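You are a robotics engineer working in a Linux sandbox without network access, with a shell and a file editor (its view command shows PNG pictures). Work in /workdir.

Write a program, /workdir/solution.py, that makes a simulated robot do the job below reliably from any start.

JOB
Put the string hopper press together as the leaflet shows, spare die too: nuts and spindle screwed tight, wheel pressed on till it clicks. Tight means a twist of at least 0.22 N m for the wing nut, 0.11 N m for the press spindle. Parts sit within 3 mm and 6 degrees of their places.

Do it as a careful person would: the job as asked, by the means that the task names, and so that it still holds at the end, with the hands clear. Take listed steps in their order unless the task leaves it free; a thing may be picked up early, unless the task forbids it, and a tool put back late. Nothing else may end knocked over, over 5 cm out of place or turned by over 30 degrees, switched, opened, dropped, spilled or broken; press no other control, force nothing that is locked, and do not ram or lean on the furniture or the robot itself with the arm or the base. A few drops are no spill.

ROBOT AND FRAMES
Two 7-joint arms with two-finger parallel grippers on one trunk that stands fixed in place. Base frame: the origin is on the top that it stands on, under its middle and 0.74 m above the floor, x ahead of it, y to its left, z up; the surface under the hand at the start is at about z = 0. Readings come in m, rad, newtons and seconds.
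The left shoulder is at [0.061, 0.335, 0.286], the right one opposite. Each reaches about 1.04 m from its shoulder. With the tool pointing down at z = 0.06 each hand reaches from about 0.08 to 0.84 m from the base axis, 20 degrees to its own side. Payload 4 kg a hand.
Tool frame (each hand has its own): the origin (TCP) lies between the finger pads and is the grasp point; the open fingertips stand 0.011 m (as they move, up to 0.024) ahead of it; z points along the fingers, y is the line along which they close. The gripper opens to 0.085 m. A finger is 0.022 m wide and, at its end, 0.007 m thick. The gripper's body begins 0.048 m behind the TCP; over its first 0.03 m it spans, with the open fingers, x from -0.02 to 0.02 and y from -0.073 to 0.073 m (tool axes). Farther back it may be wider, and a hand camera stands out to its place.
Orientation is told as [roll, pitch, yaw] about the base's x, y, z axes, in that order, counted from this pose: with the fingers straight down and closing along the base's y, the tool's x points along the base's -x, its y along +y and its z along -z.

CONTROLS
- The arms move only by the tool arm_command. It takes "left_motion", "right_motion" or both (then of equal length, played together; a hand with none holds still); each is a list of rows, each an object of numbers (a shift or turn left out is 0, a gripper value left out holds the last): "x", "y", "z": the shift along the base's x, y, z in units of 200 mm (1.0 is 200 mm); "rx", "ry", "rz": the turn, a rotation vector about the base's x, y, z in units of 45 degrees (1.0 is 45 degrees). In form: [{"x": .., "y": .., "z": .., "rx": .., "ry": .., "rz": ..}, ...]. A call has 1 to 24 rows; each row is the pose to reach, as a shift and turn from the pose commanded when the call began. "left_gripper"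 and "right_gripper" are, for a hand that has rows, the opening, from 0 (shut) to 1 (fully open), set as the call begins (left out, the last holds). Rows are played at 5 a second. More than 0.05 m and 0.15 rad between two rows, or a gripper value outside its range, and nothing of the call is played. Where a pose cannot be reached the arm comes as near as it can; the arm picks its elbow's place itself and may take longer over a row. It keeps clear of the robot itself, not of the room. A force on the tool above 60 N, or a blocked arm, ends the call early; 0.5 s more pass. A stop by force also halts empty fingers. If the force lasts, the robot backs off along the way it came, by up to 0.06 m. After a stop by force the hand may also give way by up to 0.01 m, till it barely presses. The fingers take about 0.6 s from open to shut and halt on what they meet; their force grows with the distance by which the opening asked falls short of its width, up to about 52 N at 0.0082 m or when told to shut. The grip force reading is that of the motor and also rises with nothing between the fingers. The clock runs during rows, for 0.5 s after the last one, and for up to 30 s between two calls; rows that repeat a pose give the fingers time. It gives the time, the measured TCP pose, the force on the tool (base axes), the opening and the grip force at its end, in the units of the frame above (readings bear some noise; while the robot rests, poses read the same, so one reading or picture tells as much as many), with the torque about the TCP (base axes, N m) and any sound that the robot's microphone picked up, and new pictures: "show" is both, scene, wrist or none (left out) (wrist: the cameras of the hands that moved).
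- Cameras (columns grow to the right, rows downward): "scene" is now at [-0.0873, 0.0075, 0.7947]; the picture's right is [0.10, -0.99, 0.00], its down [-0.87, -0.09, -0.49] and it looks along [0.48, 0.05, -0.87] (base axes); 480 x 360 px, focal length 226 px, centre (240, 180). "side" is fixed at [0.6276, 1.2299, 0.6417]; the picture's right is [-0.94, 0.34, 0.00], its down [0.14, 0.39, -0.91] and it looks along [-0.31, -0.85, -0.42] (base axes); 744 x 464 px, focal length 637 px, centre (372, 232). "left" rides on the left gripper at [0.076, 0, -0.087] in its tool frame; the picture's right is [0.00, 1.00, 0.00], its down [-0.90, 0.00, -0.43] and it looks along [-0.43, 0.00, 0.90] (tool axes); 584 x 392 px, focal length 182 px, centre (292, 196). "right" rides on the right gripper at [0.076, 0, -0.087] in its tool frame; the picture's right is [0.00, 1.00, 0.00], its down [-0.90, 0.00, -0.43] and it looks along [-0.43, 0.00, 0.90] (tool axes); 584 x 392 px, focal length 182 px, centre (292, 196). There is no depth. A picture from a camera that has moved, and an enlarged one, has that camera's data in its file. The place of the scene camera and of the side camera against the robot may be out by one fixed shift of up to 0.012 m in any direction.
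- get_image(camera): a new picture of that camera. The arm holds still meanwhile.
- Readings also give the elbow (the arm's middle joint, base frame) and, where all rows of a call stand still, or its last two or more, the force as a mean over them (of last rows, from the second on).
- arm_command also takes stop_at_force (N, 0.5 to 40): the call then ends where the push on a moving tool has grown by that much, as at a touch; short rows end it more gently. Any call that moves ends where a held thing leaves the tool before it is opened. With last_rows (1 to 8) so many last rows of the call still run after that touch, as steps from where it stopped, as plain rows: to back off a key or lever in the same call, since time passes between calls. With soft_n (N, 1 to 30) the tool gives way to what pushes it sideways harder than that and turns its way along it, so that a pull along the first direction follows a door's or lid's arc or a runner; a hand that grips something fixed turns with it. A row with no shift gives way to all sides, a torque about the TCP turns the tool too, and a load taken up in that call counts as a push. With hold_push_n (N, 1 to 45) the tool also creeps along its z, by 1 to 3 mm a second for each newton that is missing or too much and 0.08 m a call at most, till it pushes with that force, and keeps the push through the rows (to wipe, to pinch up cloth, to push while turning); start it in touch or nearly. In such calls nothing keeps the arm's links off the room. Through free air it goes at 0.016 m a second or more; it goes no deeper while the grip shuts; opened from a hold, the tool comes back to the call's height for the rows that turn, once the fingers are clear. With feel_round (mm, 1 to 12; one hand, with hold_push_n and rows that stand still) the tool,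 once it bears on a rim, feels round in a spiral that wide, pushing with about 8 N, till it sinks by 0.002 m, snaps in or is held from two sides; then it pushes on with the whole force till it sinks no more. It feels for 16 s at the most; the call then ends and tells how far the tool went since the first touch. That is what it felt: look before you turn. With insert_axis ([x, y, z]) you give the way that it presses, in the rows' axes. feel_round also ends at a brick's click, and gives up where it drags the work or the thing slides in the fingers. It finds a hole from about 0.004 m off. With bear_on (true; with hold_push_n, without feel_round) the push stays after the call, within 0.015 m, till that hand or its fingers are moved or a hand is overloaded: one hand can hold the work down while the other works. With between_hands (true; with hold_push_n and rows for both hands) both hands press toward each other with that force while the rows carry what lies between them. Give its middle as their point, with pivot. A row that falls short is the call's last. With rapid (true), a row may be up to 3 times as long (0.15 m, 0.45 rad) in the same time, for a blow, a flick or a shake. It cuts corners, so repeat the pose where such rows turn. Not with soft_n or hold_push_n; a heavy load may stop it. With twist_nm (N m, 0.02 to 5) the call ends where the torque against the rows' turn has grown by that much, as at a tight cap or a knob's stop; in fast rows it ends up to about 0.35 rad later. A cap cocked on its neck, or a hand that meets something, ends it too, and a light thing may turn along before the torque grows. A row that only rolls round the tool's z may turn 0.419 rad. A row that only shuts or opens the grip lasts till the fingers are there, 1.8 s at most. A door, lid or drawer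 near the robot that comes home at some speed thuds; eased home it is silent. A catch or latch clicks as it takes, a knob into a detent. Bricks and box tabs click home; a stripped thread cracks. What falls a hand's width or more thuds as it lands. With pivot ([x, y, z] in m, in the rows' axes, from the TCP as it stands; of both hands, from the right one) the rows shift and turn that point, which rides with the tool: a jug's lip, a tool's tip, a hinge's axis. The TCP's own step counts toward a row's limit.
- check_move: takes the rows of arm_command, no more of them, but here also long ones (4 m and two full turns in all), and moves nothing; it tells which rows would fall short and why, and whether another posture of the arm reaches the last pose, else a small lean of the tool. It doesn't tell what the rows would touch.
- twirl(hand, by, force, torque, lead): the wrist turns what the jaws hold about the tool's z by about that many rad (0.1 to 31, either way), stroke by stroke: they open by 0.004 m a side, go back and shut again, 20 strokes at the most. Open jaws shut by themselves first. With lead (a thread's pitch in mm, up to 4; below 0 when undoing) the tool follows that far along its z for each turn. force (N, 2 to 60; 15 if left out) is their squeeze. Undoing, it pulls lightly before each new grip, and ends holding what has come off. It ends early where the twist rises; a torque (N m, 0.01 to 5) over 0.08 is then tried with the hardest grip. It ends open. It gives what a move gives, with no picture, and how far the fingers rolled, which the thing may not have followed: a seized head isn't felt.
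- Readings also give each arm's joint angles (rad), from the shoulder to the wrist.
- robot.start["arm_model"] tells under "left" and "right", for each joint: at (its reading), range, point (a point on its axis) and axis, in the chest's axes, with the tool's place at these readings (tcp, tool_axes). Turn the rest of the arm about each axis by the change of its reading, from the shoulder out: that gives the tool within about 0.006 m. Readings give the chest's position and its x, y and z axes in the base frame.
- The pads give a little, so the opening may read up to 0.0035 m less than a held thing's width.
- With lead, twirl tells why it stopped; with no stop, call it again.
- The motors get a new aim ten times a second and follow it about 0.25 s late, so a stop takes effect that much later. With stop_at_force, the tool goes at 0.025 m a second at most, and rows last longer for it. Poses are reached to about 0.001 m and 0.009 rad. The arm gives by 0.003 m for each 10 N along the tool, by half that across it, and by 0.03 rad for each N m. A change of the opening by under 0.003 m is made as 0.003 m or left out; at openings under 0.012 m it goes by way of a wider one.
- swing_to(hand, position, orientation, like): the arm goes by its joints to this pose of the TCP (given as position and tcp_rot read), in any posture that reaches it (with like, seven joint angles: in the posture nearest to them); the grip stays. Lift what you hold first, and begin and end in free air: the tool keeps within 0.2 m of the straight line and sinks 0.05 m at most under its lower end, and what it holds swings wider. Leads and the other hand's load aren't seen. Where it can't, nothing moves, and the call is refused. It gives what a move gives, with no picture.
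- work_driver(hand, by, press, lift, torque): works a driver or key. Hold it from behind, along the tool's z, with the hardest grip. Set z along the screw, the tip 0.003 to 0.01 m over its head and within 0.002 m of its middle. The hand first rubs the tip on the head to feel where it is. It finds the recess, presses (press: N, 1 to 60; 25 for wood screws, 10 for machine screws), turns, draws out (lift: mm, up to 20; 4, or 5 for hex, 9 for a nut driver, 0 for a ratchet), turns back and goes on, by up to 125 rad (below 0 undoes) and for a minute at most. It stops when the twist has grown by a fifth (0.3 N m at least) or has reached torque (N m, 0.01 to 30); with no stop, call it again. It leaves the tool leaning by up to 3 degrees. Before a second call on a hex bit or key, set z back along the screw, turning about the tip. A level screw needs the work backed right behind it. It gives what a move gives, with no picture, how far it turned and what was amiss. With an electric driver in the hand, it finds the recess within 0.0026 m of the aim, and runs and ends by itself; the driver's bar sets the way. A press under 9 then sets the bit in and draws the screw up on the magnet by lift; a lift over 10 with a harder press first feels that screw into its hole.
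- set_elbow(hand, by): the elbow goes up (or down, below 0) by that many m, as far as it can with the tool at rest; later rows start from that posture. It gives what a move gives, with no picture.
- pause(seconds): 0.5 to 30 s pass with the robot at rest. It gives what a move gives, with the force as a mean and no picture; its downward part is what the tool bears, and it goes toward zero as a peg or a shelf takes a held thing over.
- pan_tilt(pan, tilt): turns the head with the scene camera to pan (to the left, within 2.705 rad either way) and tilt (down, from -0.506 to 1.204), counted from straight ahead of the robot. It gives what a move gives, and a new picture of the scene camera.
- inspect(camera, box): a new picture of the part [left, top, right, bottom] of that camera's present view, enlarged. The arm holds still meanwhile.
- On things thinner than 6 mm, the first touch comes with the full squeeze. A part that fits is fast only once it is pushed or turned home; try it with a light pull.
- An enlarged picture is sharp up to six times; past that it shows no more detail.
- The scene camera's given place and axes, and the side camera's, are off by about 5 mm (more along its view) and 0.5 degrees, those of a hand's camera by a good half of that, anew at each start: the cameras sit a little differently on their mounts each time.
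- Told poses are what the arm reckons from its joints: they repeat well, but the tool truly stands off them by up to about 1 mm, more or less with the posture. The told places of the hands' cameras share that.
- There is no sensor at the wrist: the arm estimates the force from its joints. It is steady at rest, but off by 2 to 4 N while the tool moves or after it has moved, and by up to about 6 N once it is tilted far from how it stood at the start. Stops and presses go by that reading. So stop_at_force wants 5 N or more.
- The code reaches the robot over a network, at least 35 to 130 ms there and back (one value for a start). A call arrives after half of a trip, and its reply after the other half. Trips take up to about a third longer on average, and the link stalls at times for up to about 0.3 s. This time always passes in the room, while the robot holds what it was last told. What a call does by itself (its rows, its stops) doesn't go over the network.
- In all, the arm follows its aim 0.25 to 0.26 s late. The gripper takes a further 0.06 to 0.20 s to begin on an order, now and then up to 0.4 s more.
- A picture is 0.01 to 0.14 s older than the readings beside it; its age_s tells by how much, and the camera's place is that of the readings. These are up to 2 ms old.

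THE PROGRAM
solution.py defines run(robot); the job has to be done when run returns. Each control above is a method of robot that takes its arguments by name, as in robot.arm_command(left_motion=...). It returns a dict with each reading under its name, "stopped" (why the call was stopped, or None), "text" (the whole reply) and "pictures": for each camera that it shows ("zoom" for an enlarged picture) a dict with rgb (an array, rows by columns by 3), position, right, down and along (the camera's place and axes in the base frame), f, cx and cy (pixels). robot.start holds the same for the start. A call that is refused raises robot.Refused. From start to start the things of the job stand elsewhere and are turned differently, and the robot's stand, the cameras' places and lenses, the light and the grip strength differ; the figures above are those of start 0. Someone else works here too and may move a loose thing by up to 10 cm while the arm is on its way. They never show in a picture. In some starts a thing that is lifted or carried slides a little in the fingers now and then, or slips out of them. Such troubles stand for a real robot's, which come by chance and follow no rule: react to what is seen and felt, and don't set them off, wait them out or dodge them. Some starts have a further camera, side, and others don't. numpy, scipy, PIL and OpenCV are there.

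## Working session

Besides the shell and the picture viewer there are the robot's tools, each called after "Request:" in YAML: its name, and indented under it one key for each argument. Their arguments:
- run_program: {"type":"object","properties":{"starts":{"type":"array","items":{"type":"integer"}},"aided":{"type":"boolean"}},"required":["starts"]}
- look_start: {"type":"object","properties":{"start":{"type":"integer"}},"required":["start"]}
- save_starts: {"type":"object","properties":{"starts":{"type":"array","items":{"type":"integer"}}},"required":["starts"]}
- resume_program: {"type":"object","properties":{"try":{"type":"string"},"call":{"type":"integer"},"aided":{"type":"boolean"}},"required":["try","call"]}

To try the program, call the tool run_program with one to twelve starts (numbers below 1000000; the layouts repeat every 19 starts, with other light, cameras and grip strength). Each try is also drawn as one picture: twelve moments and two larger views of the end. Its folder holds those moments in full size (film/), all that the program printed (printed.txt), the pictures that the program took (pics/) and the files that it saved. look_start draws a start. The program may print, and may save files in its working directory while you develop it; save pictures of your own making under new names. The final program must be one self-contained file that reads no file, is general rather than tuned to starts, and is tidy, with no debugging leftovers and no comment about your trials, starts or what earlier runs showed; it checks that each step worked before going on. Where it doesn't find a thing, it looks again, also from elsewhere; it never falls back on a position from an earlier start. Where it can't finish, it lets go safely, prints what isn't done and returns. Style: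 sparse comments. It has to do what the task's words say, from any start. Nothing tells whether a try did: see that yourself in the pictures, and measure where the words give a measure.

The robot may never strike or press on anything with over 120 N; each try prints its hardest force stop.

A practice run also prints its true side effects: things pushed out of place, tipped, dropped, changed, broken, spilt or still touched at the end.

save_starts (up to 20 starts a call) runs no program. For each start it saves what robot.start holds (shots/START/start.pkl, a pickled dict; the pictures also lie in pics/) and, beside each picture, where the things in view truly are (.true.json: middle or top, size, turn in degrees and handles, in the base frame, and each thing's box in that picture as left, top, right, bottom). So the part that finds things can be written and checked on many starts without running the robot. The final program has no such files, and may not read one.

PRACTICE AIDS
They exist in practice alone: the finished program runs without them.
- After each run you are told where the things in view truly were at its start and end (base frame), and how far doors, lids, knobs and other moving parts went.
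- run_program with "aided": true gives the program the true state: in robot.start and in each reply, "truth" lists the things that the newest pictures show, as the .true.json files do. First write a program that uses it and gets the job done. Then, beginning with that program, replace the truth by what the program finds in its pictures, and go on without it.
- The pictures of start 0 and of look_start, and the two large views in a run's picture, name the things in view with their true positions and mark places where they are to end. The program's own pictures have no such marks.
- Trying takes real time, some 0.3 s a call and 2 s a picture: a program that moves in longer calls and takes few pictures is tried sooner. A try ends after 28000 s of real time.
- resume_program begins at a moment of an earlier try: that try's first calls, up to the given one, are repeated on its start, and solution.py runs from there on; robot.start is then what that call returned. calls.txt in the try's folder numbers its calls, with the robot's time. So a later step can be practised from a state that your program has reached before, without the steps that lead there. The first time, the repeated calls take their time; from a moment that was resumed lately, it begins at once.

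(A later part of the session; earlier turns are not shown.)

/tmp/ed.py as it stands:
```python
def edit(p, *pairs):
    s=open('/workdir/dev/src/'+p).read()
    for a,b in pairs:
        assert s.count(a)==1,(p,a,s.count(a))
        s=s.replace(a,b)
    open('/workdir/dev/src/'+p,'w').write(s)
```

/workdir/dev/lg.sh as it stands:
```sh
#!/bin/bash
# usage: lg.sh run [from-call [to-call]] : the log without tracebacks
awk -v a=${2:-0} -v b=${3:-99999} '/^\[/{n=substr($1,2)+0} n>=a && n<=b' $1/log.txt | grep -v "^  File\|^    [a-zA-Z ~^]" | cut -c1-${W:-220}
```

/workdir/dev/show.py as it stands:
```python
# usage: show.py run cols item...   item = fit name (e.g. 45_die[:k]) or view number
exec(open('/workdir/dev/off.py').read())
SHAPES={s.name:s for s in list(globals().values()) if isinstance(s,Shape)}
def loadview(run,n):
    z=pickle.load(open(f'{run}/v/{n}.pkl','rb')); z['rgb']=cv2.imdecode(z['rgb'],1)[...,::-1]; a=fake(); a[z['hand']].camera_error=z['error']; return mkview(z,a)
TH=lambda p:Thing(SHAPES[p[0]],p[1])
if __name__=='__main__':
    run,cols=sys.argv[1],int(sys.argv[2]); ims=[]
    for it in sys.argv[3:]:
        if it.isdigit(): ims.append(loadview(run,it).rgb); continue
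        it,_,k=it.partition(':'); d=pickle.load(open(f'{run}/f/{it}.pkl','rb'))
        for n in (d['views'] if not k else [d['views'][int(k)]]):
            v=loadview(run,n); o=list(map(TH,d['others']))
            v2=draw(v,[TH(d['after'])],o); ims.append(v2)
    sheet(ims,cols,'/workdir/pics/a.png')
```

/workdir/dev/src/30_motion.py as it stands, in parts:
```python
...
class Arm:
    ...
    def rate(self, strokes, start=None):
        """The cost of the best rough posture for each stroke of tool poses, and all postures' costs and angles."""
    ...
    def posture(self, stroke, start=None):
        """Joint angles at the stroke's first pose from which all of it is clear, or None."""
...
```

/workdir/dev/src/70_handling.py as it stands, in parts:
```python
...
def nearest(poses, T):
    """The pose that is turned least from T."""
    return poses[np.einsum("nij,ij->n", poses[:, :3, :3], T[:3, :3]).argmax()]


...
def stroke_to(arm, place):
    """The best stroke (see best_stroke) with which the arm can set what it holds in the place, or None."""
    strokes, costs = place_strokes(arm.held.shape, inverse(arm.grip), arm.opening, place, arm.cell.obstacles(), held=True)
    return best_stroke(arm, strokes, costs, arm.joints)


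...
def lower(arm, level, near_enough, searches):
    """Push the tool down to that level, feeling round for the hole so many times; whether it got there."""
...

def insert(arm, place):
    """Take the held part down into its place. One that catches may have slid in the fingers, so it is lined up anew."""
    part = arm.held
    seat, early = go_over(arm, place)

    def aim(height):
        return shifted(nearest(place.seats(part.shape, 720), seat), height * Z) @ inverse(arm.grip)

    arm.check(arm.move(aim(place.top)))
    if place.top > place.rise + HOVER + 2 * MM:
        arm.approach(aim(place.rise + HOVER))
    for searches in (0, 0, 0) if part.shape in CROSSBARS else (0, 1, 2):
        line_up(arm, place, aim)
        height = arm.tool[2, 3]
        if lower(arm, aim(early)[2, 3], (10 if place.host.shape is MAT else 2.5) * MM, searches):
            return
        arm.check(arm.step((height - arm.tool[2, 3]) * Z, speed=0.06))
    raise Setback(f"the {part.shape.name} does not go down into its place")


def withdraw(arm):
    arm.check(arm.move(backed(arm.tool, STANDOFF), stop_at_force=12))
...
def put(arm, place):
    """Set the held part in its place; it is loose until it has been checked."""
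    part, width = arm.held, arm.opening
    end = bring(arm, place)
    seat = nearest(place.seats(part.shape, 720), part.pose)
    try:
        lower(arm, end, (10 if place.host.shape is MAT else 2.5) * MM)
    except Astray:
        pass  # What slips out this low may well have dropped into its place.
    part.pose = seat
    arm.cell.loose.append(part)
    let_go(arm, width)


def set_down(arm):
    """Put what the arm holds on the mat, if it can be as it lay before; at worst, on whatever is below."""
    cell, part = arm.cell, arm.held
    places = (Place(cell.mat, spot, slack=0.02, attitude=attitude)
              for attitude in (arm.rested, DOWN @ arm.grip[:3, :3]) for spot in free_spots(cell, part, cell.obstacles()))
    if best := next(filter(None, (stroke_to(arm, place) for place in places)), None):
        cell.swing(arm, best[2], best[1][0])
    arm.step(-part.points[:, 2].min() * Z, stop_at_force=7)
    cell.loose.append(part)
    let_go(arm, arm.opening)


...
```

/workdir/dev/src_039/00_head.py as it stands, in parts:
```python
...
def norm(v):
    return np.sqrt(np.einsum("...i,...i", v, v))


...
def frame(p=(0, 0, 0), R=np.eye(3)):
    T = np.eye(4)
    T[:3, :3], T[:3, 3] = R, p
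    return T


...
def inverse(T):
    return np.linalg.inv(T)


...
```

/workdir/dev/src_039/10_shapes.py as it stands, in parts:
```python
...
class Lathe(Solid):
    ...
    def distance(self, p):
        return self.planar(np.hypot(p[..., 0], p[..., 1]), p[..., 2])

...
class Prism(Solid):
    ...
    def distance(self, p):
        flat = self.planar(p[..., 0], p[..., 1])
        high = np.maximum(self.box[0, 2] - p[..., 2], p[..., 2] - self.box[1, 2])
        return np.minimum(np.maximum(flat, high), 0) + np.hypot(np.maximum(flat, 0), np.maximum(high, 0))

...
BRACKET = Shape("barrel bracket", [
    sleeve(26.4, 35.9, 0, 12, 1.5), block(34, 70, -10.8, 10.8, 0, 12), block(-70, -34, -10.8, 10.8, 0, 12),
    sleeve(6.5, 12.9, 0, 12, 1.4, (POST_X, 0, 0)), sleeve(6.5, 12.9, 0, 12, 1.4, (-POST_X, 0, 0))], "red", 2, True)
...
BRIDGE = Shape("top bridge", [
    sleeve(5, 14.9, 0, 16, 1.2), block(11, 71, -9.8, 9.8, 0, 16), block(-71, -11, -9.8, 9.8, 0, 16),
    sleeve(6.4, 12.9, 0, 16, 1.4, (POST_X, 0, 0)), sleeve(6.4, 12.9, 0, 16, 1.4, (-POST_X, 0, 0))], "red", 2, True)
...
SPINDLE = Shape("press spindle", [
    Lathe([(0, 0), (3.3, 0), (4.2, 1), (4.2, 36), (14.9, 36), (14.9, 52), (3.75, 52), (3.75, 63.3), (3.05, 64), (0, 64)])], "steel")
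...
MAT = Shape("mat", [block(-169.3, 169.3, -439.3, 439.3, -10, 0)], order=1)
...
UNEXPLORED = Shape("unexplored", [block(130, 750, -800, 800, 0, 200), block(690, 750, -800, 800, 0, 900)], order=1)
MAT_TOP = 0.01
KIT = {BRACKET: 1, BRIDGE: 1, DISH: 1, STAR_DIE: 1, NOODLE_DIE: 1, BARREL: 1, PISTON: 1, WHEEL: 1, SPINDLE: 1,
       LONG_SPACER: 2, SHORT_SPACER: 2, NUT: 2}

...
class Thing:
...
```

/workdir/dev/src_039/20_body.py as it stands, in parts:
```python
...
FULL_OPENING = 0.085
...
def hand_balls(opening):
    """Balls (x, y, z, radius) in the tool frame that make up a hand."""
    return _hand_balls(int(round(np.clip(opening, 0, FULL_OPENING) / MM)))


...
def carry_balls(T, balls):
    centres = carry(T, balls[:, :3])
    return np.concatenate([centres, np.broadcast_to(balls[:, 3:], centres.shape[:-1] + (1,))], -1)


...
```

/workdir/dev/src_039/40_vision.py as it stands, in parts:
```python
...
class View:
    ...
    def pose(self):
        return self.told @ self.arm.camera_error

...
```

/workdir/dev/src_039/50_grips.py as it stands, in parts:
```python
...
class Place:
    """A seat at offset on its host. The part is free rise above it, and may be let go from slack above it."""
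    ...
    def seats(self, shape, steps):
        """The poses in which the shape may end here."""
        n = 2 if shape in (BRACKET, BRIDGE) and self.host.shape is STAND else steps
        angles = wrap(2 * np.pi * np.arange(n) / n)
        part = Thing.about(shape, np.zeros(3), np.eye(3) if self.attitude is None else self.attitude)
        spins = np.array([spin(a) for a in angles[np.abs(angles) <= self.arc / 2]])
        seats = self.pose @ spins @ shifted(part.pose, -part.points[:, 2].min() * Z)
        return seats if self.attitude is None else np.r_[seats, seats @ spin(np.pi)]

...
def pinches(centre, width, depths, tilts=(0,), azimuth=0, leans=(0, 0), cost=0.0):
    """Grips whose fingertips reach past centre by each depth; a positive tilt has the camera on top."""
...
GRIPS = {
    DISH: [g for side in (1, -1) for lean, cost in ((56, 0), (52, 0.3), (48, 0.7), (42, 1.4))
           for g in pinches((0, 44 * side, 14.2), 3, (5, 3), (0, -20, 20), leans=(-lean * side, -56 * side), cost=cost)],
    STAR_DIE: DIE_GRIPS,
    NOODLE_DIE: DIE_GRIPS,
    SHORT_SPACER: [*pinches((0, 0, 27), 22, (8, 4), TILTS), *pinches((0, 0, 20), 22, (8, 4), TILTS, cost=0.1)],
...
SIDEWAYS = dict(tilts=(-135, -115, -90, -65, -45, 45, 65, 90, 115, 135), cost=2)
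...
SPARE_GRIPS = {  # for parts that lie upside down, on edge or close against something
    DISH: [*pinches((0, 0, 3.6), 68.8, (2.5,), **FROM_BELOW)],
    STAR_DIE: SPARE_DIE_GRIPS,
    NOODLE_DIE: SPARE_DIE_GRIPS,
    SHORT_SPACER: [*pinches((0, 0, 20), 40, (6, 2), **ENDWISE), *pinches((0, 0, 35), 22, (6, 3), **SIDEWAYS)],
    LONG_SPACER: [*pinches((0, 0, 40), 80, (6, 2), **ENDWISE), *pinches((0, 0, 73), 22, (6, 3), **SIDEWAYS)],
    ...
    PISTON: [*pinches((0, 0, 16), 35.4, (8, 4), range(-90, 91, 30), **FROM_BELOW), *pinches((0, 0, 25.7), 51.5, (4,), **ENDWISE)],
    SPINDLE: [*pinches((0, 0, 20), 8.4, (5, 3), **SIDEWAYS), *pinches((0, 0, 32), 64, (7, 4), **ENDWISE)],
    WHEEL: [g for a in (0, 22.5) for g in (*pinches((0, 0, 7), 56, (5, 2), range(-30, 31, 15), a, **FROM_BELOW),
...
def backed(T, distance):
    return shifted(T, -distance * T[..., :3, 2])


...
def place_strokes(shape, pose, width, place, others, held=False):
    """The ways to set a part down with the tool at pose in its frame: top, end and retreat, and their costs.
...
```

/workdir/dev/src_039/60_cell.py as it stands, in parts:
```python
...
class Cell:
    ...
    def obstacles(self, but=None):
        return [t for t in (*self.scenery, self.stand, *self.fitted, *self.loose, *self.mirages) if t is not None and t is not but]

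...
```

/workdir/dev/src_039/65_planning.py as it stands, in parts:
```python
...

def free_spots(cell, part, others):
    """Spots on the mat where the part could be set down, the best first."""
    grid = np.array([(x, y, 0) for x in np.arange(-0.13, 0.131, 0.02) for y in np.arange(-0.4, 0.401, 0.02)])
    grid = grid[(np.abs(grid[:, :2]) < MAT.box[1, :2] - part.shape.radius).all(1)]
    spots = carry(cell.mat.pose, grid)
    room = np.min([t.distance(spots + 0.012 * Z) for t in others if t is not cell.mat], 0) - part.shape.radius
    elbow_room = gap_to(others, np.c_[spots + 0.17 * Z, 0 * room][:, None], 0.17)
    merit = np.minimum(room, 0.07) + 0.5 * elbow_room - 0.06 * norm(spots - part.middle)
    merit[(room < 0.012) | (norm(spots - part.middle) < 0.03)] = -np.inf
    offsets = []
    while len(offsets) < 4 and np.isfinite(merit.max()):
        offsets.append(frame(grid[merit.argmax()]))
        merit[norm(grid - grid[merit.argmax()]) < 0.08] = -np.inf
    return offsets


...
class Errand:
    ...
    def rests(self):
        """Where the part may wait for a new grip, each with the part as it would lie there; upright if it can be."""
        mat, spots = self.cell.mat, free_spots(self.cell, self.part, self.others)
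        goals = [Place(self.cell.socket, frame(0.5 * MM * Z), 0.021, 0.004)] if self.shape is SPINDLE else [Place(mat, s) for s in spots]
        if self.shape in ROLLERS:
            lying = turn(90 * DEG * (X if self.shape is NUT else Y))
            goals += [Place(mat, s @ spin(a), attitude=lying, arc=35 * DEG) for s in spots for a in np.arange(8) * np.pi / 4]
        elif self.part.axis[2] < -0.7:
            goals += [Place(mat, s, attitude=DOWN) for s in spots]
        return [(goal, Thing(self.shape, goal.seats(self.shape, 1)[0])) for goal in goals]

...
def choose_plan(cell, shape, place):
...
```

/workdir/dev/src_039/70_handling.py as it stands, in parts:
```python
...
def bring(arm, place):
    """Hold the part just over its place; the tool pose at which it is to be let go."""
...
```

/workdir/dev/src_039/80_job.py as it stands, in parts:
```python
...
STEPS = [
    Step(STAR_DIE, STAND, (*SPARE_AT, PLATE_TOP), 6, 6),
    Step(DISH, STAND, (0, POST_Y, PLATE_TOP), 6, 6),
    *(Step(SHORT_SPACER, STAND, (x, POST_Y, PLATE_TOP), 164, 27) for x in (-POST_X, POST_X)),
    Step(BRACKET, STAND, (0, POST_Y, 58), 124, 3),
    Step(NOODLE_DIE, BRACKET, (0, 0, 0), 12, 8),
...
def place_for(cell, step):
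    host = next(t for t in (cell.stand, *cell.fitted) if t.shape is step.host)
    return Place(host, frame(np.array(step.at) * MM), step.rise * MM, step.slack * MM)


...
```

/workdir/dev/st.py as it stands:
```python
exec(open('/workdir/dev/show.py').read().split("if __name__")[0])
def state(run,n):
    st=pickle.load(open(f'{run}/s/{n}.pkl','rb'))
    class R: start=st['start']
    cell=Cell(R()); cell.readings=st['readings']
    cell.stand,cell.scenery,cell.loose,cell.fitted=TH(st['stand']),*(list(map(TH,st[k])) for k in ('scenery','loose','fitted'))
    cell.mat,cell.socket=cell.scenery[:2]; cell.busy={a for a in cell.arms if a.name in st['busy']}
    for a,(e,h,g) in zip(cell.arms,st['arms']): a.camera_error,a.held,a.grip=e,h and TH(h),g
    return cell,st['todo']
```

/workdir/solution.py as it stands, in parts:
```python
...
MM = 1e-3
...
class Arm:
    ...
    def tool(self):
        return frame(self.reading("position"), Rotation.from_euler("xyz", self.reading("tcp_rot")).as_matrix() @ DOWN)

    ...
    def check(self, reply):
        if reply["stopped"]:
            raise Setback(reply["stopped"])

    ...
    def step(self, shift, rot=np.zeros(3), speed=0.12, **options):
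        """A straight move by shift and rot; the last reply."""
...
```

```bash
cd /workdir; python3 - <<'E'
exec(open('/tmp/ed.py').read())
edit('70_handling.py',
('''        if lower(arm, aim(early)[2, 3], (10 if place.host.shape is MAT else 2.5) * MM, searches):
            return
        arm.check(arm.step((height - arm.tool[2, 3]) * Z, speed=0.06))
''','''        try:
            if lower(arm, aim(early)[2, 3], (10 if place.host.shape is MAT else 2.5) * MM, searches):
                return
            arm.check(arm.step((height - arm.tool[2, 3]) * Z, speed=0.06))
        except Astray:
            return  # What slips out this low may well have dropped into its place.
'''),
('''    end = bring(arm, place)
    seat = nearest(place.seats(part.shape, 720), part.pose)
    try:
        lower(arm, end, (10 if place.host.shape is MAT else 2.5) * MM)
    except Astray:
        pass  # What slips out this low may well have dropped into its place.
    part.pose = seat
''','''    insert(arm, place)
    part.pose = nearest(place.seats(part.shape, 720), part.pose)
'''))
edit('50_grips.py',('shape in (BRACKET, BRIDGE) and','shape in CROSSBARS and'))
edit('10_shapes.py',('MAT_TOP = 0.01\n','MAT_TOP = 0.01\nCROSSBARS = (BRACKET, BRIDGE)\n'))
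E
dev/build.sh dev/trace.py; python3 -m pyflakes solution.py 2>&1 | head; W=200 dev/lg.sh runs/039_start51 412 440 | cut -c1-200;  W=200 dev/lg.sh runs/039_start60 620 650 | cut -c1-200
```

```text
python3.13: No module named pyflakes
[412 t=696]     arm_c l [0 0 0 0 0 0] {'left_gripper': 0.588} -> [404.9  67.4 201.5] F [ 0.  -1.2  2.2] T [26. -6. -8.] o 50.4 ff 0.1 j7 -0.094  
[412 t=696] TWIST 0.86
[413 t=699]     arm_c l [-0.1  0.  60.   0.   0.   0. ] {'stop_at_force': 12} -> [404.5  67.6 262.5] F [ 0.1 -0.7  1.1] T [ -5.  29. -13.] o 50.4 ff 0.0 j7 -0.157  
[414 t=699] upright wing nut score 0.54 n 278 d [-0.2 -0.6 -0.1] foot 165.2 yaw 55 tilt 0.0
[414 t=699] ==== STEP 12 wing nut
[414 t=699] plan wing nut cpu 2.5 from [ 241.8 -209.1   18.8] to press stand [255.2  10.6 184. ] right 3.33 w 12 z [-0.28, -0.87, -0.42] at [22.7 18.2 28. ]
[415 t=703]     arm_c r [0 0 0 0 0 0] {'right_gripper': 0.353} -> [ 282.1 -673.5  358.4] F [ 2.1  0.1 -0.6] T [11. 42. 15.] o 29.9 ff 0.0 j7 -2.302  
[416 t=708]     swing l   -> [259.9 666.9 358.2] F [ 2.2 -1.   2.3] T [31. 38. -6.] o 50.4 ff 0.0 j7 -0.202  
[417 t=713]     swing r   -> [ 290.3 -237.9   89.9] F [ 2.3  2.5 -1.2] T [-15.  34.  31.] o 29.9 ff 0.1 j7 -1.086  
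[418 t=713] sight_loose wing nut [418] score 0.54 n 293 d [-2.7 -1.6 -0.1] r [  5.2 -16.4   0.3] at [ 239.1 -210.7   18.7] tilt 90.0
[419 t=718]     arm_c r [-28.8   8.2 -28.6   5.4 -16.7   0.5] {'stop_at_force': 9} -> [ 262.3 -229.3   61.3] F [1.6 1.1 1.7] T [-39.  30.   8.] o 29.9 ff 0.1 j7 0.421  
[420 t=718] sight_loose wing nut [420] score 0.64 n 214 d [-0.9  1.5 -1.1] r [-0.3  0.8 -0.1] at [ 238.2 -209.2   17.6] tilt 90.0
[421 t=718]     arm_c r [ -3.7   9.2 -19.5  -0.4   0.9  -0.3] {'stop_at_force': 9} -> [ 260.6 -227.2   57.5] F [1.3 2.1 1. ] T [-37.  30.  25.] o 29.9 ff 0.1 j7 0.44  
[421 t=718] !!!! SETBACK something is in the right hand's way
[422 t=721]     arm_c r [  4.7 -16.   36.3   0.    0.    0. ] {'stop_at_force': 12} -> [ 266.  -243.9   93.9] F [ 0.9  1.  -0.2] T [-25.  22. -12.] o 29.9 ff 0.0 j7 0.215  
[423 t=722]     arm_c r [0 0 0 0 0 0] {'right_gripper': 1.0} -> [ 266.2 -243.2   93.4] F [ 0.4  0.6 -0.7] T [ -7.  12. -14.] o 85.3 ff 0.0 j7 0.195  
[424 t=725]     swing r   -> [ 216.6 -251.2  296.6] F [-1.   1.7  1.2] T [-15. -10.  12.] o 85.3 ff 0.1 j7 -0.435  
[426 t=728]     swing r   -> [ 209.5 -177.3  296.5] F [ 0.7 -0.2 -0.7] T [ 6.  9. 17.] o 85.3 ff 0.1 j7 0.0  
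[427 t=728] update hand wheel [425, 427] score 0.74 n 338 d [-0.5  0.1 -0.7] r [-0.3  0.5  0.1] at [ 170.2 -141.6   13.7] tilt 12.3
[427 t=728] update wing nut [425, 427] score 0.64 n 148 d [ 0.3 -1.2  1. ] r [ 0.4 -1.2 -0.1] at [ 238.5 -210.3   18.6] tilt 90.0
[427 t=728] update press spindle [425, 427] score 0.53 n 179 d [-3.9  3.8 -0.1] r [-0.  -0.  -1.6] at [ 246.7 -255.7   24.7] tilt 90.0
[427 t=728] find_parts [] [425, 427] cpu 0
[427 t=728] ==== STEP 12 wing nut
[427 t=728] plan wing nut cpu 1.4 from [ 238.5 -210.3   18.6] to press stand [255.2  10.6 184. ] left 4.36 w 12 z [-0.19, -0.94, -0.29] at [20.4 17.4 24.5]
[428 t=730]     arm_c l [0 0 0 0 0 0] {'left_gripper': 0.353} -> [260.1 666.7 358.2] F [ 1.8 -0.5  2.5] T [ 24.  42. -20.] o 30.4 ff 0.1 j7 -0.208  
[429 t=735]     swing r   -> [ 283.8 -674.   357.4] F [ 1.2  2.6 -1. ] T [-17.  30.   8.] o 85.3 ff 0.0 j7 -0.14  
[430 t=738]     swing l   -> [447.7 179.6 532.6] F [0.1 1.5 1. ] T [-9. 23. -7.] o 30.4 ff 0.0 j7 -0.307  
[431 t=741]     swing l   -> [ 253.  -237.1   98.2] F [-0.3 -0.1  1.4] T [10. 14. -3.] o 30.4 ff 0.1 j7 -0.475  
[432 t=741] sight_loose wing nut [432] score 0.62 n 292 d [ 0.5  0.2 -0.2] r [-0.   0.1  0.7] at [ 239.  -210.1   18.4] tilt 90.0
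[433 t=744]     arm_c l [  2.7  12.6 -37.8   0.2   0.1   0.8] {'stop_at_force': 9} -> [ 256.1 -224.3   60.7] F [0.8 0.3 2.7] T [-10.  18. -11.] o 30.4 ff 0.0 j7 -0.459  
[434 t=744] sight_loose wing nut [434] score 0.59 n 199 d [-0.7 -0.2 -0.6] r [-0.2  0.6 -0.5] at [ 238.3 -210.3   17.9] tilt 90.0
[435 t=745]     arm_c l [ -0.4   5.8 -20.   -0.5   0.5  -0.6] {'stop_at_force': 9} -> [ 255.6 -218.8   41.5] F [ 1.2 -0.5  2.4] T [ 16.  29. -13.] o 30.4 ff 0.1 j7 -0.417  
[436 t=746]     arm_c l [ 0.1  0.3 -0.8 -0.3  0.2 -0.1]  -> [ 256.1 -218.3   40.3] F [2.2 0.1 2. ] T [-2. 26.  5.] o 30.4 ff 0.1 j7 -0.408  
[437 t=747]     arm_c l [0 0 0 0 0 0] {'left_gripper': 0.0} -> [ 256.2 -218.4   40.4] F [ 2.1 -0.1  2.1] T [ 2. 20.  2.] o 12.5 ff 40.9 j7 -0.408  
[438 t=748]     arm_c l [ 0.  0. 60.  0.  0.  0.]  -> [ 255.9 -218.6  100.2] F [ 1.6 -0.3  1.7] T [15. 31.  8.] o 12.5 ff 40.9 j7 -0.403  
[439 t=748] sight_held wing nut [439] score 0.82 n 85 d [ 0.8 -0.1 -0.8] r [0.5 0.6 0.7] at [ 238.7 -211.2   78.3] tilt 89.9
[440 t=752]     swing l   -> [324.5 -26.2 451.7] F [ 0.5 -0.5  0.8] T [ 13.   6. -19.] o 12.5 ff 40.6 j7 0.698  
[620 t=1050]     arm_c r [0 0 0 0 0 0] {'right_gripper': 0.588} -> [349.  104.  200.6] F [ 0.2 -0.1  0.7] T [11.  0. 11.] o 50.4 ff 0.1 j7 0.546  
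[620 t=1050] TWIST 0.92
[621 t=1053]     arm_c r [-0.1  0.1 60.   0.   0.   0. ] {'stop_at_force': 12} -> [348.9 103.7 260.9] F [-0.5 -0.8  0.1] T [31. -2. 17.] o 50.4 ff 0.0 j7 0.499  
[622 t=1053] upright wing nut score 0.60 n 278 d [-0.1 -0.7 -0.2] foot 164.2 yaw 95 tilt 0.0
[622 t=1053] ==== STEP 13 press spindle
[622 t=1053] plan press spindle cpu 1.2 from [ 169.5 -225.9   15. ] to mat [ 229.9 -193.5   10. ] right 3.46 w 8 z [-0.71, 0.0, -0.71] at [13.8  0.  33.8]
[623 t=1056]     arm_c r [0 0 0 0 0 0] {'right_gripper': 0.311} -> [348.9 103.7 260.5] F [-0.6 -0.7 -0.2] T [30. -5. 18.] o 26.5 ff 0.0 j7 0.499  
[624 t=1058]     swing r   -> [317.2 -45.1 275.5] F [ 0.2 -0.1 -0.1] T [25.  8. -1.] o 26.5 ff 0.1 j7 0.646  
[625 t=1060]     swing r   -> [ 213.2 -226.1   71.1] F [ 0.4  0.5 -1.8] T [ 5. 12.  9.] o 26.5 ff 0.0 j7 0.408  
[626 t=1060] sight_loose press spindle [626] score 0.49 n 321 d [-0.9  1.1 -0.3] r [-0.  -0.   0.5] at [ 168.6 -224.9   14.6] tilt 90.0
[627 t=1062]     arm_c r [-28.7   1.2 -28.6  -0.2  -0.1   0.4] {'stop_at_force': 9} -> [ 185.5 -225.5   43.6] F [ 1.9 -0.3  3.9] T [-1. -2.  5.] o 27.2 ff 2.8 j7 0.459  
[628 t=1062] sight_loose press spindle [628] score 0.45 n 273 d [-1.4 -0.  -0.2] r [ 0.  -0.   0.1] at [ 167.2 -224.9   14.5] tilt 90.0
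[629 t=1063]     arm_c r [-16.5   0.6 -15.4   0.4  -0.1   0.3] {'stop_at_force': 9} -> [ 182.3 -225.1   41. ] F [ 1.2  0.1 -0.7] T [ 5.  2. 16.] o 29.3 ff 22.1 j7 0.466 STOP stopped in row 1 (right ha
[629 t=1063] !!!! SETBACK something is in the right hand's way
[630 t=1065]     arm_c r [0 0 0 0 0 0] {'right_gripper': 1.0} -> [ 182.9 -224.8   40.7] F [-0.8 -0.4 -1. ] T [  8. -10.  15.] o 85.3 ff 0.0 j7 0.476  
[631 t=1069]     swing r   -> [ 225.6 -319.5  296.3] F [ 0.   0.6 -0.6] T [9. 5. 4.] o 85.3 ff 0.0 j7 1.82  
[633 t=1071]     swing r   -> [ 225.7 -218.8  296.8] F [ 0.3 -2.8 -0.2] T [59.  9.  1.] o 85.3 ff 0.0 j7 1.59  
[634 t=1071] update hand wheel [632, 634] score 0.56 n 328 d [0.6 1.  0.1] r [ 0.  -0.  -0.2] at [ 316.3 -280.9   18.8] tilt 0.0
[634 t=1071] update press spindle [632, 634] score 0.57 n 169 d [ 2.9 -0.2  0.4] r [0.  0.  0.4] at [ 170.2 -225.1   14.8] tilt 90.0
[634 t=1071] find_parts [] [632, 634] cpu 0
[634 t=1071] ==== STEP 13 press spindle
[634 t=1071] plan press spindle cpu 1.2 from [ 170.2 -225.1   14.8] to mat [ 229.9 -193.5   10. ] left 3.78 w 64 z [-1.0, 0.0, -0.0] at [14.1 -0.  32. ]
[635 t=1073]     arm_c l [0 0 0 0 0 0] {'left_gripper': 0.965} -> [281.8 674.1 358.3] F [-0.6 -0.1  1.9] T [ -4. -19. -15.] o 82.7 ff 0.1 j7 -0.258  
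[636 t=1076]     swing r   -> [ 259.6 -666.9  358.5] F [-1.3 -1.4  0.7] T [ 42. -19.  15.] o 85.3 ff 0.0 j7 1.864  
[637 t=1080]     swing l   -> [484.2 165.  498.5] F [ 0.7  2.3 -2.3] T [-16. -20. -29.] o 82.7 ff 0.1 j7 -0.215  
[638 t=1083]     swing l   -> [ 169.2 -224.8   88.9] F [-0.2  0.4  0.8] T [ -5. -10. -13.] o 82.7 ff 0.0 j7 -0.173  
[639 t=1083] sight_loose press spindle [639] score 0.42 n 352 d [0.9 1.1 1.4] r [ 0.   0.  -0.1] at [ 171.1 -224.    16.2] tilt 90.0
[640 t=1085]     arm_c l [  1.9   0.8 -38.6  -0.    0.   -0.3] {'stop_at_force': 9} -> [ 171.8 -223.9   50.1] F [-0.6  1.3  1. ] T [-17. -16. -13.] o 82.7 ff 0.0 j7 -0.185  
[641 t=1085] sight_loose press spindle [641] score 0.43 n 352 d [-0.4 -0.3 -0.3] r [-0.  -0.  -0.4] at [ 170.6 -224.3   15.8] tilt 90.0
[642 t=1087]     arm_c l [ -1.2  -0.4 -20.1   0.   -0.1  -0.1] {'stop_at_force': 9} -> [ 171.  -224.3   30.2] F [ 0.6 -0.7  0.6] T [ 7. -4.  2.] o 82.7 ff 0.0 j7 -0.201  
[643 t=1088]     arm_c l [0 0 0 0 0 0] {'left_gripper': 0.0} -> [ 171.1 -224.3   30.3] F [ 0.4 -0.6  0.9] T [ 4. -7. -1.] o 64.0 ff 44.9 j7 -0.201  
[644 t=1089]     arm_c l [ 0.  0. 60.  0.  0.  0.]  -> [ 170.9 -224.9   89.7] F [0.9 0.9 0.7] T [-22.   7.  -4.] o 64.0 ff 45.3 j7 -0.173  
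[645 t=1089] sight_held press spindle [645] score 0.47 n 323 d [ 1.5 -0.4 -1.1] r [-0.2  0.   0.1] at [ 170.  -223.4   76.3] tilt 89.9
[645 t=1089] sight_held press spindle [645] score 0.47 n 322 d [ 1.5 -0.4 -1.1] r [-0.2  0.   0.1] at [ 170.  -223.4   76.3] tilt 89.9
[646 t=1091]     swing l   -> [ 231.  -194.1   97.9] F [-0.4  1.1 -0.1] T [-23. -22. -19.] o 64.0 ff 45.5 j7 -0.223  
[647 t=1092]     arm_c l [ 0.1 -0.8  0.4 -0.  -0.1 -0.2]  -> [ 230.8 -195.7   99. ] F [0.3 1.6 0.7] T [-26.  -5. -15.] o 64.0 ff 45.6 j7 -0.215  
[648 t=1094]     arm_c l [  0.3   0.8 -48.7  -0.   -0.1   0.4] {'stop_at_force': 9} -> [ 231.4 -194.7   49.7] F [-0.2  0.7  0.6] T [ -8. -16. -10.] o 64.0 ff 45.9 j7 -0.26  
[649 t=1094] sight_held press spindle [649] score 0.48 n 318 d [-0.9  0.6  0.6] r [-1.2 -0.1 -0.8] at [ 231.1 -194.1   35.8] tilt 88.6
[649 t=1094] sight_held press spindle [649] score 0.48 n 318 d [-0.9  0.6  0.6] r [-1.3 -0.1 -0.8] at [ 231.1 -194.1   35.8] tilt 88.6
[650 t=1095]     arm_c l [-0.8  0.6  1.1 -0.1  1.4 -0.8]  -> [ 230.6 -194.3   50.8] F [-0.5  0.2  0.5] T [ -1. -24. -10.] o 64.0 ff 45.2 j7 -0.232  
```

```bash
cd /tmp/scratch; cat > /tmp/g1.py <<'E'
exec(open('/workdir/dev/st.py').read())
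from collections import defaultdict
for tab,name in ((GRIPS,'G'),(SPARE_GRIPS,'S')):
    for s,gs in tab.items():
        t=Thing(s,np.eye(4)); bad=defaultdict(list)
        for g in gs:
            def gap(T,o):
                b=carry_balls(T,hand_balls(o)); return (t.distance(b[...,:3])-b[...,3]).min()
            a=min(gap(backed(g.pose,d),min(g.width+0.009,FULL_OPENING)) for d in (0,0.005,0.01,0.02,0.03)); b=gap(g.shut,g.width)
            if a<0.5*MM or b<-1.2*MM: bad[round(g.width*1e3,1)].append((g.pose[:3,2].round(2).tolist(),round(a*1e3,1),round(b*1e3,1)))
        for w,l in bad.items(): print(name,s.name,w,len(l),'of',sum(abs(g.width*1e3-w)<.1 for g in gs),l[:6])
E
python3 /tmp/g1.py | cut -c1-330
```

```text
G wing nut 12.0 12 of 88 [([0.28, -0.87, 0.42], np.float64(-0.8), np.float64(-1.9)), ([0.28, -0.87, 0.42], np.float64(-0.1), np.float64(-2.0)), ([0.28, -0.87, 0.42], np.float64(0.3), np.float64(-1.6)), ([0.28, -0.87, 0.42], np.float64(-0.8), np.float64(-1.9)), ([0.28, -0.87, 0.42], np.float64(-0.1), np.float64(-2.0)), ([0.28, -0
S press spindle 8.4 8 of 20 [([0.91, 0.0, -0.42], np.float64(-0.9), np.float64(-1.5)), ([0.91, 0.0, -0.42], np.float64(-0.3), np.float64(-1.8)), ([0.71, 0.0, -0.71], np.float64(-4.4), np.float64(-5.2)), ([0.71, 0.0, -0.71], np.float64(-4.2), np.float64(-6.5)), ([-0.71, 0.0, -0.71], np.float64(-4.4), np.float64(-5.2)), ([-0.71, 0
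```

```bash
cd /workdir; python3 - <<'E'
exec(open('/tmp/ed.py').read())
edit('50_grips.py',('*pinches((0, 0, 20), 8.4, (5, 3), **SIDEWAYS)','*pinches((0, 0, 20), 8.4, (5, 3), (-135, -115, -90, -75, 75, 90, 115, 135), cost=2)'))
E
dev/build.sh dev/trace.py; cd /tmp/scratch; python3 /tmp/g1.py | cut -c1-130; cd /workdir;  W=190 dev/lg.sh runs/039_start57 345 368 | grep -v "arm_c\|  swing [lr]" | cut -c1-190;  W=190 dev/lg.sh runs/039_start57 475 510 | grep -v "arm_c\|  swing [lr]" | cut -c1-190; W=190 dev/lg.sh runs/039_start61 530 600 | grep -v "arm_c\|  swing [lr]" | cut -c1-190
```

```text
G wing nut 12.0 12 of 88 [([0.28, -0.87, 0.42], np.float64(-0.8), np.float64(-1.9)), ([0.28, -0.87, 0.42], np.float64(-0.1), np.fl
[348 t=586] sight_loose wing nut [348] score 0.15 n 291 d [-3.2 -1.3 -1.6] r [ 4.3 -5.8 -1.9] at [ 225.6 -133.3   22.9] tilt 39.0
[348 t=586] !!!! SETBACK the wing nut is not where it was seen
[353 t=592] update hand wheel [351, 353] score 0.86 n 291 d [-0.2  0.5 -0.1] r [-0.2  0.6 -0.5] at [ 121.6 -212.7   15.2] tilt 12.6
[353 t=592] update press spindle [351, 353] score 0.51 n 183 d [0.4 0.1 0. ] r [-0.   0.   0.4] at [167.3  11.9  24.9] tilt 90.0
[353 t=592] update wing nut [351, 353] score 0.37 n 149 d [-2.3 -0.2 -1.7] r [ 8.3 -9.  -1.2] at [ 226.5 -132.1   22.8] tilt 42.6
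[353 t=592] find_parts ['wing nut'] [351, 353] cpu 2 
  found      wing nut 0.63 [ 227.1 -132.2   17. ] tilt 119
[353 t=592] ==== STEP 11 wing nut
[353 t=592] plan wing nut cpu 1.6 from [ 214.1 -369.1   18.8] to press stand [340.   95.1 184. ] left 5.39 w 12 z [0.0, 1.0, -0.0] at [ 16.9 -18.5  19.2]
[360 t=612] sight_loose wing nut [360] score 0.63 n 324 d [ 0.9  0.  -0. ] r [-0.8  0.2  0.9] at [ 215.1 -369.    18.8] tilt 90.0
[362 t=615] sight_loose wing nut [362] score 0.63 n 321 d [ 0.2 -0.2 -0.4] r [-0.7  0.1  0.2] at [ 215.3 -369.2   18.4] tilt 90.0
[367 t=620] sight_held wing nut [367] score 0.70 n 269 d [0.1 0.2 0.5] r [ 0.3 -1.2 -2.3] at [ 215.6 -368.9   78. ] tilt 89.2
[478 t=835] sight_loose wing nut [478] score 0.66 n 297 d [ 0.1  0.3 -0.9] r [-0.1 -2.5  0.5] at [ 227.2 -132.    16.1] tilt 121.0
[480 t=837] sight_loose wing nut [480] score 0.67 n 292 d [ 0.2 -0.6  0.8] r [-1.1  0.1  0.2] at [ 227.3 -132.6   16.9] tilt 120.7
[483 t=842] SETDOWN left
[483 t=842] !!!! SETBACK no clear way for the left arm
[484 t=847] ==== STEP 12 wing nut
[484 t=847] HANDOVER from left w 12 at [ 475.  -142.3  309.7] z [[0.04, -1.0, -0.08], [0.12, 0.97, -0.19]]
[487 t=855] sight_held wing nut [487] score 0.29 n 154 d [-0.1 -0.8  2. ] r [-0.5  4.9  0.1] at [ 477.7 -170.5  310.1] tilt 72.8
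[487 t=855] sight_held wing nut [487] score 0.57 n 141 d [ 1.5 -0.1 -0. ] r [-13.    4.6  -0.5] at [ 478.8 -168.3  309.1] tilt 70.2
[497 t=871] sight_held wing nut [497] score 0.76 n 97 d [ 1.3 -0.3 -2.7] r [ 1.3 -8.6  1.2] at [ 479.1 -167.6  310.4] tilt 70.5
[501 t=884] sight_stand press stand [501] score 0.59 n 302 d [ 0.3 -1.   0.5] r [0. 0. 0.] at [310.2  14.1 104.5] tilt 0.0
[504 t=887] sight_held wing nut [504] score 0.75 n 97 d [-0.2  0.7  0.2] r [ 0.9 -0.4  0. ] at [339.9 -64.6 214.6] tilt 0.9
[509 t=893] upright wing nut score 0.61 n 304 d [-0.5  0.1 -0.1] foot 173.9 yaw 51 tilt 0.8
[531 t=971] upright wing nut score 0.60 n 301 d [-0.6 -0.5  0.9] foot 166.3 yaw 62 tilt 0.0
[531 t=971] ==== STEP 13 press spindle
[531 t=971] plan press spindle cpu 0.6 from [239.9  -5.   24.5] to top bridge [360.1  54.7 161.5] right 2.30 w 30 z [-1.0, 0.0, -0.0] at [15.8  0.  44. ]
[535 t=978] sight_loose press spindle [535] score 0.08 n 351 d [ 0.1 -0.9  0.2] r [-0.  -0.   0.3] at [240.   -5.8  24.7] tilt 90.0
[535 t=978] !!!! SETBACK the press spindle is not where it was seen
[541 t=985] update press spindle [539, 541] score 0.13 n 174 d [ 2.8 -1.   0.4] r [ 0.  -0.   2.8] at [242.7  -5.9  24.9] tilt 90.0
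[541 t=985] find_parts ['press spindle'] [539, 541] cpu 1 
  found      press spindle 0.50 [261.6 -15.8  25. ] tilt 90
[541 t=985] ==== STEP 13 press spindle
[541 t=985] plan press spindle cpu 0.9 from [261.6 -15.8  25. ] to SNATCH right 1.73 w 60 z [-0.0, -1.0, -0.0] at [-0.  12.2 31.9]
[544 t=990] sight_loose press spindle [544] score 0.48 n 367 d [-1.7 -0.3 -0.1] r [ 0.  -0.   0.8] at [259.8 -16.1  25. ] tilt 90.0
[546 t=993] sight_loose press spindle [546] score 0.47 n 369 d [-0.3  0.1 -0.1] r [ 0. -0. -0.] at [259.6 -16.   24.9] tilt 90.0
[549 t=999] SETDOWN right
[557 t=1019] update press spindle [555, 557] score 0.21 n 174 d [3.2 3.3 6.6] r [ 7.9 13.8 -6. ] at [272.3 -15.6  39.8] tilt 90.0
[557 t=1019] find_parts ['press spindle'] [555, 557] cpu 1 
  found      press spindle 0.45 [269.4  -7.9  29.5] tilt 103
[557 t=1019] plan press spindle cpu 0.9 from [269.4  -7.9  29.5] to mat [430.7 326.3  10. ] left 4.78 w 64 z [-1.0, 0.0, -0.0] at [11.1 -0.  32. ]
[565 t=1040] sight_loose press spindle [565] score 0.50 n 355 d [ 0.4 -2.1 -0.6] r [-1.2  1.5  0.2] at [269.8 -10.   28.9] tilt 101.2
[565 t=1040] !!!! SETBACK the press spindle needs another grip as it now lies
[565 t=1040] ==== STEP 13 press spindle
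[565 t=1040] plan press spindle cpu 0.9 from [269.8 -10.   28.9] to mat [430.7 326.3  10. ] left 3.86 w 64 z [-1.0, 0.0, -0.0] at [14.1 -0.  32. ]
[568 t=1044] sight_loose press spindle [568] score 0.58 n 351 d [0.2 0.3 0.2] r [ 1.2 -1.4 -0.8] at [270.   -9.7  29.1] tilt 103.0
[570 t=1046] sight_loose press spindle [570] score 0.48 n 353 d [-0.3 -0.2  0.3] r [-1.2  1.5  0.6] at [269.7  -9.9  29.4] tilt 101.1
[576 t=1054] sight_held press spindle [576] score 0.59 n 311 d [ 0.4 -0.  -0.1] r [ 1.4 -0.   0.8] at [270.2  -9.6 233.8] tilt 102.6
[582 t=1064] sight_held press spindle [582] score 0.51 n 315 d [-1.3  0.5  0.3] r [-0.1 -0.   0.1] at [431.1 325.2  36.7] tilt 89.6
[586 t=1070] plan press spindle cpu 0.3 from [430.7 326.3  24.9] to SNATCH left 0.73 w 30 z [-1.0, -0.0, -0.0] at [16.7  0.1 32. ]
[589 t=1076] sight_loose press spindle [589] score 0.07 n 349 d [-0.1 -0.2 -0. ] r [-86.7  24.3   0. ] at [430.6 326.1  24.9] tilt 90.0
[589 t=1076] !!!! SETBACK the press spindle is not where it was seen
[594 t=1082] update press spindle [592, 594] score 0.11 n 180 d [ 0.6  0.8 -0. ] r [-86.2  26.1  -1.8] at [431.2 327.1  24.9] tilt 90.0
[594 t=1082] find_parts ['press spindle'] [592, 594] cpu 1 
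  found      press spindle 0.51 [423.6 303.1  24.9] tilt 90
[594 t=1082] ==== STEP 13 press spindle
[594 t=1082] plan press spindle cpu 0.6 from [423.6 303.1  24.9] to top bridge [360.1  54.7 161.5] left 2.52 w 30 z [-0.94, 0.0, -0.34] at [14.8  0.  49.4]
[597 t=1089] sight_loose press spindle [597] score 0.52 n 377 d [ 0.1 -0.3 -0.3] r [0.  0.  0.2] at [423.8 302.8  24.5] tilt 90.0
[599 t=1092] sight_loose press spindle [599] score 0.52 n 369 d [-0.3 -0.2 -0.4] r [-0.  -0.   0.1] at [423.5 302.6  24.2] tilt 90.0
```

```bash
cd /tmp/scratch; W=190 /workdir/dev/lg.sh /workdir/runs/039_start61 546 553 | cut -c1-170; ls /workdir/runs/039_start61/s | tr '\n' ' '; cat > /tmp/s1.py <<'E'
exec(open('/workdir/dev/st.py').read())
cell,step=state('/workdir/runs/039_start61',541)
place=place_for(cell,STEPS[step])
plan=choose_plan(cell,SPINDLE,place); arm=plan.arm; part=plan.part
print(arm.name,plan.goal,plan.grip.width,plan.grip.pose.round(3))
cell.loose.remove(part); arm.held=part; arm.rested=part.pose[:3,:3]; arm.grip=inverse(plan.grip.shut)
cell.readings[arm.name+'_opening']=0.064; cell.readings[arm.name+'_joint angles']=plan.posture.tolist()
for s in free_spots(cell,part,cell.obstacles()):
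    p=Place(cell.mat,s,slack=0.02,attitude=arm.rested)
    st,c=place_strokes(part.shape,inverse(arm.grip),arm.opening,p,cell.obstacles(),held=True)
    print(p.pose[:3,3].round(3),len(st),np.sort(arm.rate(st,arm.joints)[0])[:3] if len(st) else '',bool(stroke_to(arm,p)))
E
python3 /tmp/s1.py
```

```text
[546 t=993] sight_loose press spindle [546] score 0.47 n 369 d [-0.3  0.1 -0.1] r [ 0. -0. -0.] at [259.6 -16.   24.9] tilt 90.0
[547 t=995]     arm_c r [  5.2  -2.6 -19.    0.1  -0.4  -0.2] {'stop_at_force': 9} -> [256.7 -14.3  37.2] F [-2.6 -0.2 -0.9] T [-26. -62.  15.] o 69.2 ff 0.1 j7 -2.248  
[548 t=997]     arm_c r [0 0 0 0 0 0] {'right_gripper': 0.0} -> [248.  -12.1  37.6] F [-16.5   2.3   0.4] T [-32. -13.  25.] o 32.9 ff 38.5 j7 -2.255  
[549 t=999]     arm_c r [  0.   0. 205.   0.   0.   0.]  -> [257.1 -14.3 242.4] F [-1.2  0.9 -5. ] T [-31. -46.   7.] o 32.9 ff 38.0 j7 -1.77  
[549 t=999] SETDOWN right
[550 t=1008]     arm_c r [  -0.    -0.  -214.8    0.     0.     0. ] {'stop_at_force': 7} -> [257.3 -14.8  45.7] F [-2.4  0.5 -1.1] T [-40. -46.   5.] o 32.9 ff 37.9 j7 -
[551 t=1009]     arm_c r [0 0 0 0 0 0] {'right_gripper': 0.516} -> [257.4 -14.8  45.6] F [-1.6  0.4 -1.8] T [-38. -46.   6.] o 43.5 ff 0.0 j7 -2.241  
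[552 t=1012]     arm_c r [-14.    6.9  57.9   0.    0.    0. ] {'stop_at_force': 12} -> [243.6  -7.4 103.6] F [-2.2 -1.  -2.6] T [ -5. -75.  13.] o 43.5 ff 0.1 j7 -2.114 
[553 t=1014]     arm_c r [0 0 0 0 0 0] {'right_gripper': 1.0} -> [243.3  -7.3 103.6] F [-2.1 -0.9 -2.6] T [ -6. -73.  14.] o 85.1 ff 0.0 j7 -2.114  
111.pkl 131.pkl 158.pkl 182.pkl 205.pkl 227.pkl 250.pkl 273.pkl 296.pkl 32.pkl 412.pkl 531.pkl 535.pkl 541.pkl 565.pkl 57.pkl 589.pkl 594.pkl 640.pkl 87.pkl right None 0.0637958726320259 [[-0.975 -0.224 -0.    -0.   ]
 [-0.     0.    -1.     0.011]
 [ 0.224 -0.975 -0.     0.032]
 [ 0.     0.     0.     1.   ]]
[0.431 0.326 0.01 ] 72 [inf inf inf] False
[0.271 0.407 0.01 ] 72 [inf inf inf] False
[0.351 0.407 0.01 ] 72 [inf inf inf] False
[0.431 0.406 0.01 ] 72 [inf inf inf] False
```

```bash
cd /workdir; python3 - <<'E'
exec(open('/tmp/ed.py').read())
edit('65_planning.py',
('"""Spots on the mat where the part could be set down, the best first."""','"""Spots on both halves of the mat where the part could be set down, the best first."""'),
('''    offsets = []
    while len(offsets) < 4 and np.isfinite(merit.max()):
        offsets.append(frame(grid[merit.argmax()]))
        merit[norm(grid - grid[merit.argmax()]) < 0.08] = -np.inf
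    return offsets
''','''    chosen = []
    while np.isfinite(merit.max()):
        chosen.append(best := grid[merit.argmax()])
        merit[norm(grid - best) < 0.08] = -np.inf
        if sum((spot[1] > 0) == (best[1] > 0) for spot in chosen) == 3:
            merit[(grid[:, 1] > 0) == (best[1] > 0)] = -np.inf
    return [frame(spot) for spot in chosen]
'''))
E
dev/build.sh dev/trace.py; cd /tmp/scratch; python3 /tmp/s1.py; cd /workdir; cat dev/fuzz.py | head -50; (time timeout 500 python3 dev/fuzz.py 0 40) 2>&1 | tail -15 | cut -c1-160
```

```text
right None 0.0637958726320259 [[-0.975 -0.224 -0.    -0.   ]
 [-0.     0.    -1.     0.011]
 [ 0.224 -0.975 -0.     0.032]
 [ 0.     0.     0.     1.   ]]
[0.431 0.326 0.01 ] 72 [inf inf inf] False
[0.271 0.407 0.01 ] 72 [inf inf inf] False
[0.351 0.407 0.01 ] 72 [inf inf inf] False
[ 0.229 -0.173  0.01 ] 72 [inf inf inf] False
[ 0.329 -0.333  0.01 ] 72 [1.483 1.484 1.487] True
[ 0.309 -0.233  0.01 ] 72 [inf inf inf] False
exec(open('/workdir/dev/plans.py').read().split("if __name__")[0])
np.set_printoptions(precision=3,suppress=True,linewidth=200)
def upto(n,k,rng):
    cell=make_cell(n)
    for i,step in enumerate(STEPS):
        place=place_for(cell,step); parts=[p for p in cell.loose if p.shape is step.shape]
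        if i==k: return cell,place,parts
        p=parts[rng.integers(len(parts))] if parts else Thing(step.shape,place.pose)
        if parts: cell.loose.remove(p)
        p.pose=place.pose; cell.fitted.append(p)
def case(seed):
    rng=np.random.default_rng(seed); n,k=rng.integers(19),rng.integers(15)
    cell,place,parts=upto(n,k,rng)
    if not parts: return None
    part=parts[rng.integers(len(parts))]; sh=part.shape
    for p in parts:
        if p is not part: p.shape=Shape(sh.name+'2',sh.solids,order=sh.order)
    tilts={BARREL:(0,90,90,180),PISTON:(0,90,90,180),SPINDLE:(90,),NUT:(0,90,90,90),BRACKET:(0,),BRIDGE:(0,),SHORT_SPACER:(90,),LONG_SPACER:(90,)}.get(sh,(0,180))
    home=part.middle; others=cell.obstacles(part)
    def free(t): return min(o.distance(t.points).min() for o in others if o.shape is not MAT)>-0.0005 and (cdist(t.points,BODY[:,:3])-BODY[:,3]).min()>0
    for _ in range(200):
        tilt=rng.choice(tilts); u=rng.choice((0,rng.uniform(0,1)))
        at=home*(1-u)+place.pose[:3,3]*u+np.r_[rng.normal(0,0.025,2),0]
        R=turn(rng.uniform(0,7)*Z)@turn(tilt*DEG*X)@turn((rng.choice((-17,17)) if sh is NUT and tilt else 0)*DEG*Z)
        t=Thing.about(sh,at,R); t.pose[2,3]+=0.03-t.points[:,2].min(); t.pose[2,3]-=headroom(t,others)
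        if free(t) and t.middle[0]>0.05: break
    else: return None
    if tilt==90 and sh is not NUT and rng.random()<0.6:
        way=np.cross(t.axis,Z)*rng.choice((-1,1))
        for _ in range(int(rng.uniform(0,0.15)/0.002)):
            t2=Thing(sh,shifted(t.pose,0.002*way))
            if not free(t2) or t2.middle[0]<0.03: break
            t=t2; h=headroom(t,others)
            if h>0.003: t.pose[2,3]-=h
    part.pose=t.pose
    return n,k,tilt,cell,place,part
if __name__=='__main__':
  for seed in (range(int(sys.argv[1]),int(sys.argv[2])) if sys.argv[1]!='-' else map(int,sys.argv[2:])):
    c=case(seed)
    if not c: continue
    n,k,tilt,cell,place,part=c; at=part.middle; t0=time.process_time()
    near=min(((o.distance(part.points).min(),o.shape.name) for o in cell.obstacles(part) if o.shape is not MAT)); near=min(near,((cdist(part.points,BODY[:,:3])-BODY[:,3]).min(),'body'))
    _,tag=simulate(cell,part.shape,place)
    print(seed,'L',n,'k',k,part.shape.name,tilt,at,'near %.3f %s'%near,'|',tag[:60],'cpu %.0f'%(time.process_time()-t0),flush=True)
29 L 17 k 0 star die 0 [0.366 0.332 0.019] near 0.025 fixtures | 1.0l cpu 1
30 L 2 k 3 short spacer 90 [0.234 0.328 0.021] near 0.000 long spacer | 5.2l*(40)+3.2l cpu 2
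31 L 10 k 13 press spindle 90 [0.278 0.01  0.043] near -0.000 press stand | 2.8r cpu 1
32 L 16 k 2 short spacer 90 [ 0.297 -0.007  0.039] near -0.000 press stand | 3.8r cpu 1
33 L 16 k 6 barrel 90 [0.436 0.318 0.035] near 0.070 piston | 2.4r cpu 1
34 L 1 k 0 star die 0 [0.343 0.301 0.019] near 0.052 barrel | 1.7r cpu 1
35 L 1 k 5 noodle die 0 [0.198 0.292 0.019] near 0.033 long spacer | 2.0r cpu 0
36 L 7 k 2 short spacer 90 [0.158 0.129 0.011] near 0.050 short spacer2 | 3.6l cpu 1
37 L 3 k 10 top bridge 0 [ 0.408 -0.195  0.03 ] near -0.000 fixtures | 1.8l cpu 0
38 L 4 k 7 piston 0 [0.393 0.275 0.036] near 0.058 fixtures | 1.0l cpu 1
39 L 18 k 7 piston 90 [0.442 0.309 0.035] near 0.059 leaflet | 3.7l cpu 0

real	0m50.549s
user	0m50.358s
sys	0m0.363s
```

```bash
cd /workdir; python3 - <<'E'
exec(open('/tmp/ed.py').read())
edit('65_planning.py',
('def free_spots(cell, part, others):','def free_spots(cell, part, others, count):'),
('"""Spots on both halves of the mat where','"""Up to count spots on each half of the mat where'),
('for spot in chosen) == 3:','for spot in chosen) == count:'),
('free_spots(self.cell, self.part, self.others)','free_spots(self.cell, self.part, self.others, 3)'))
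edit('70_handling.py',('free_spots(cell, part, cell.obstacles()))','free_spots(cell, part, cell.obstacles(), 10))'))
E
dev/build.sh dev/trace.py
```

```text
(no output)
```

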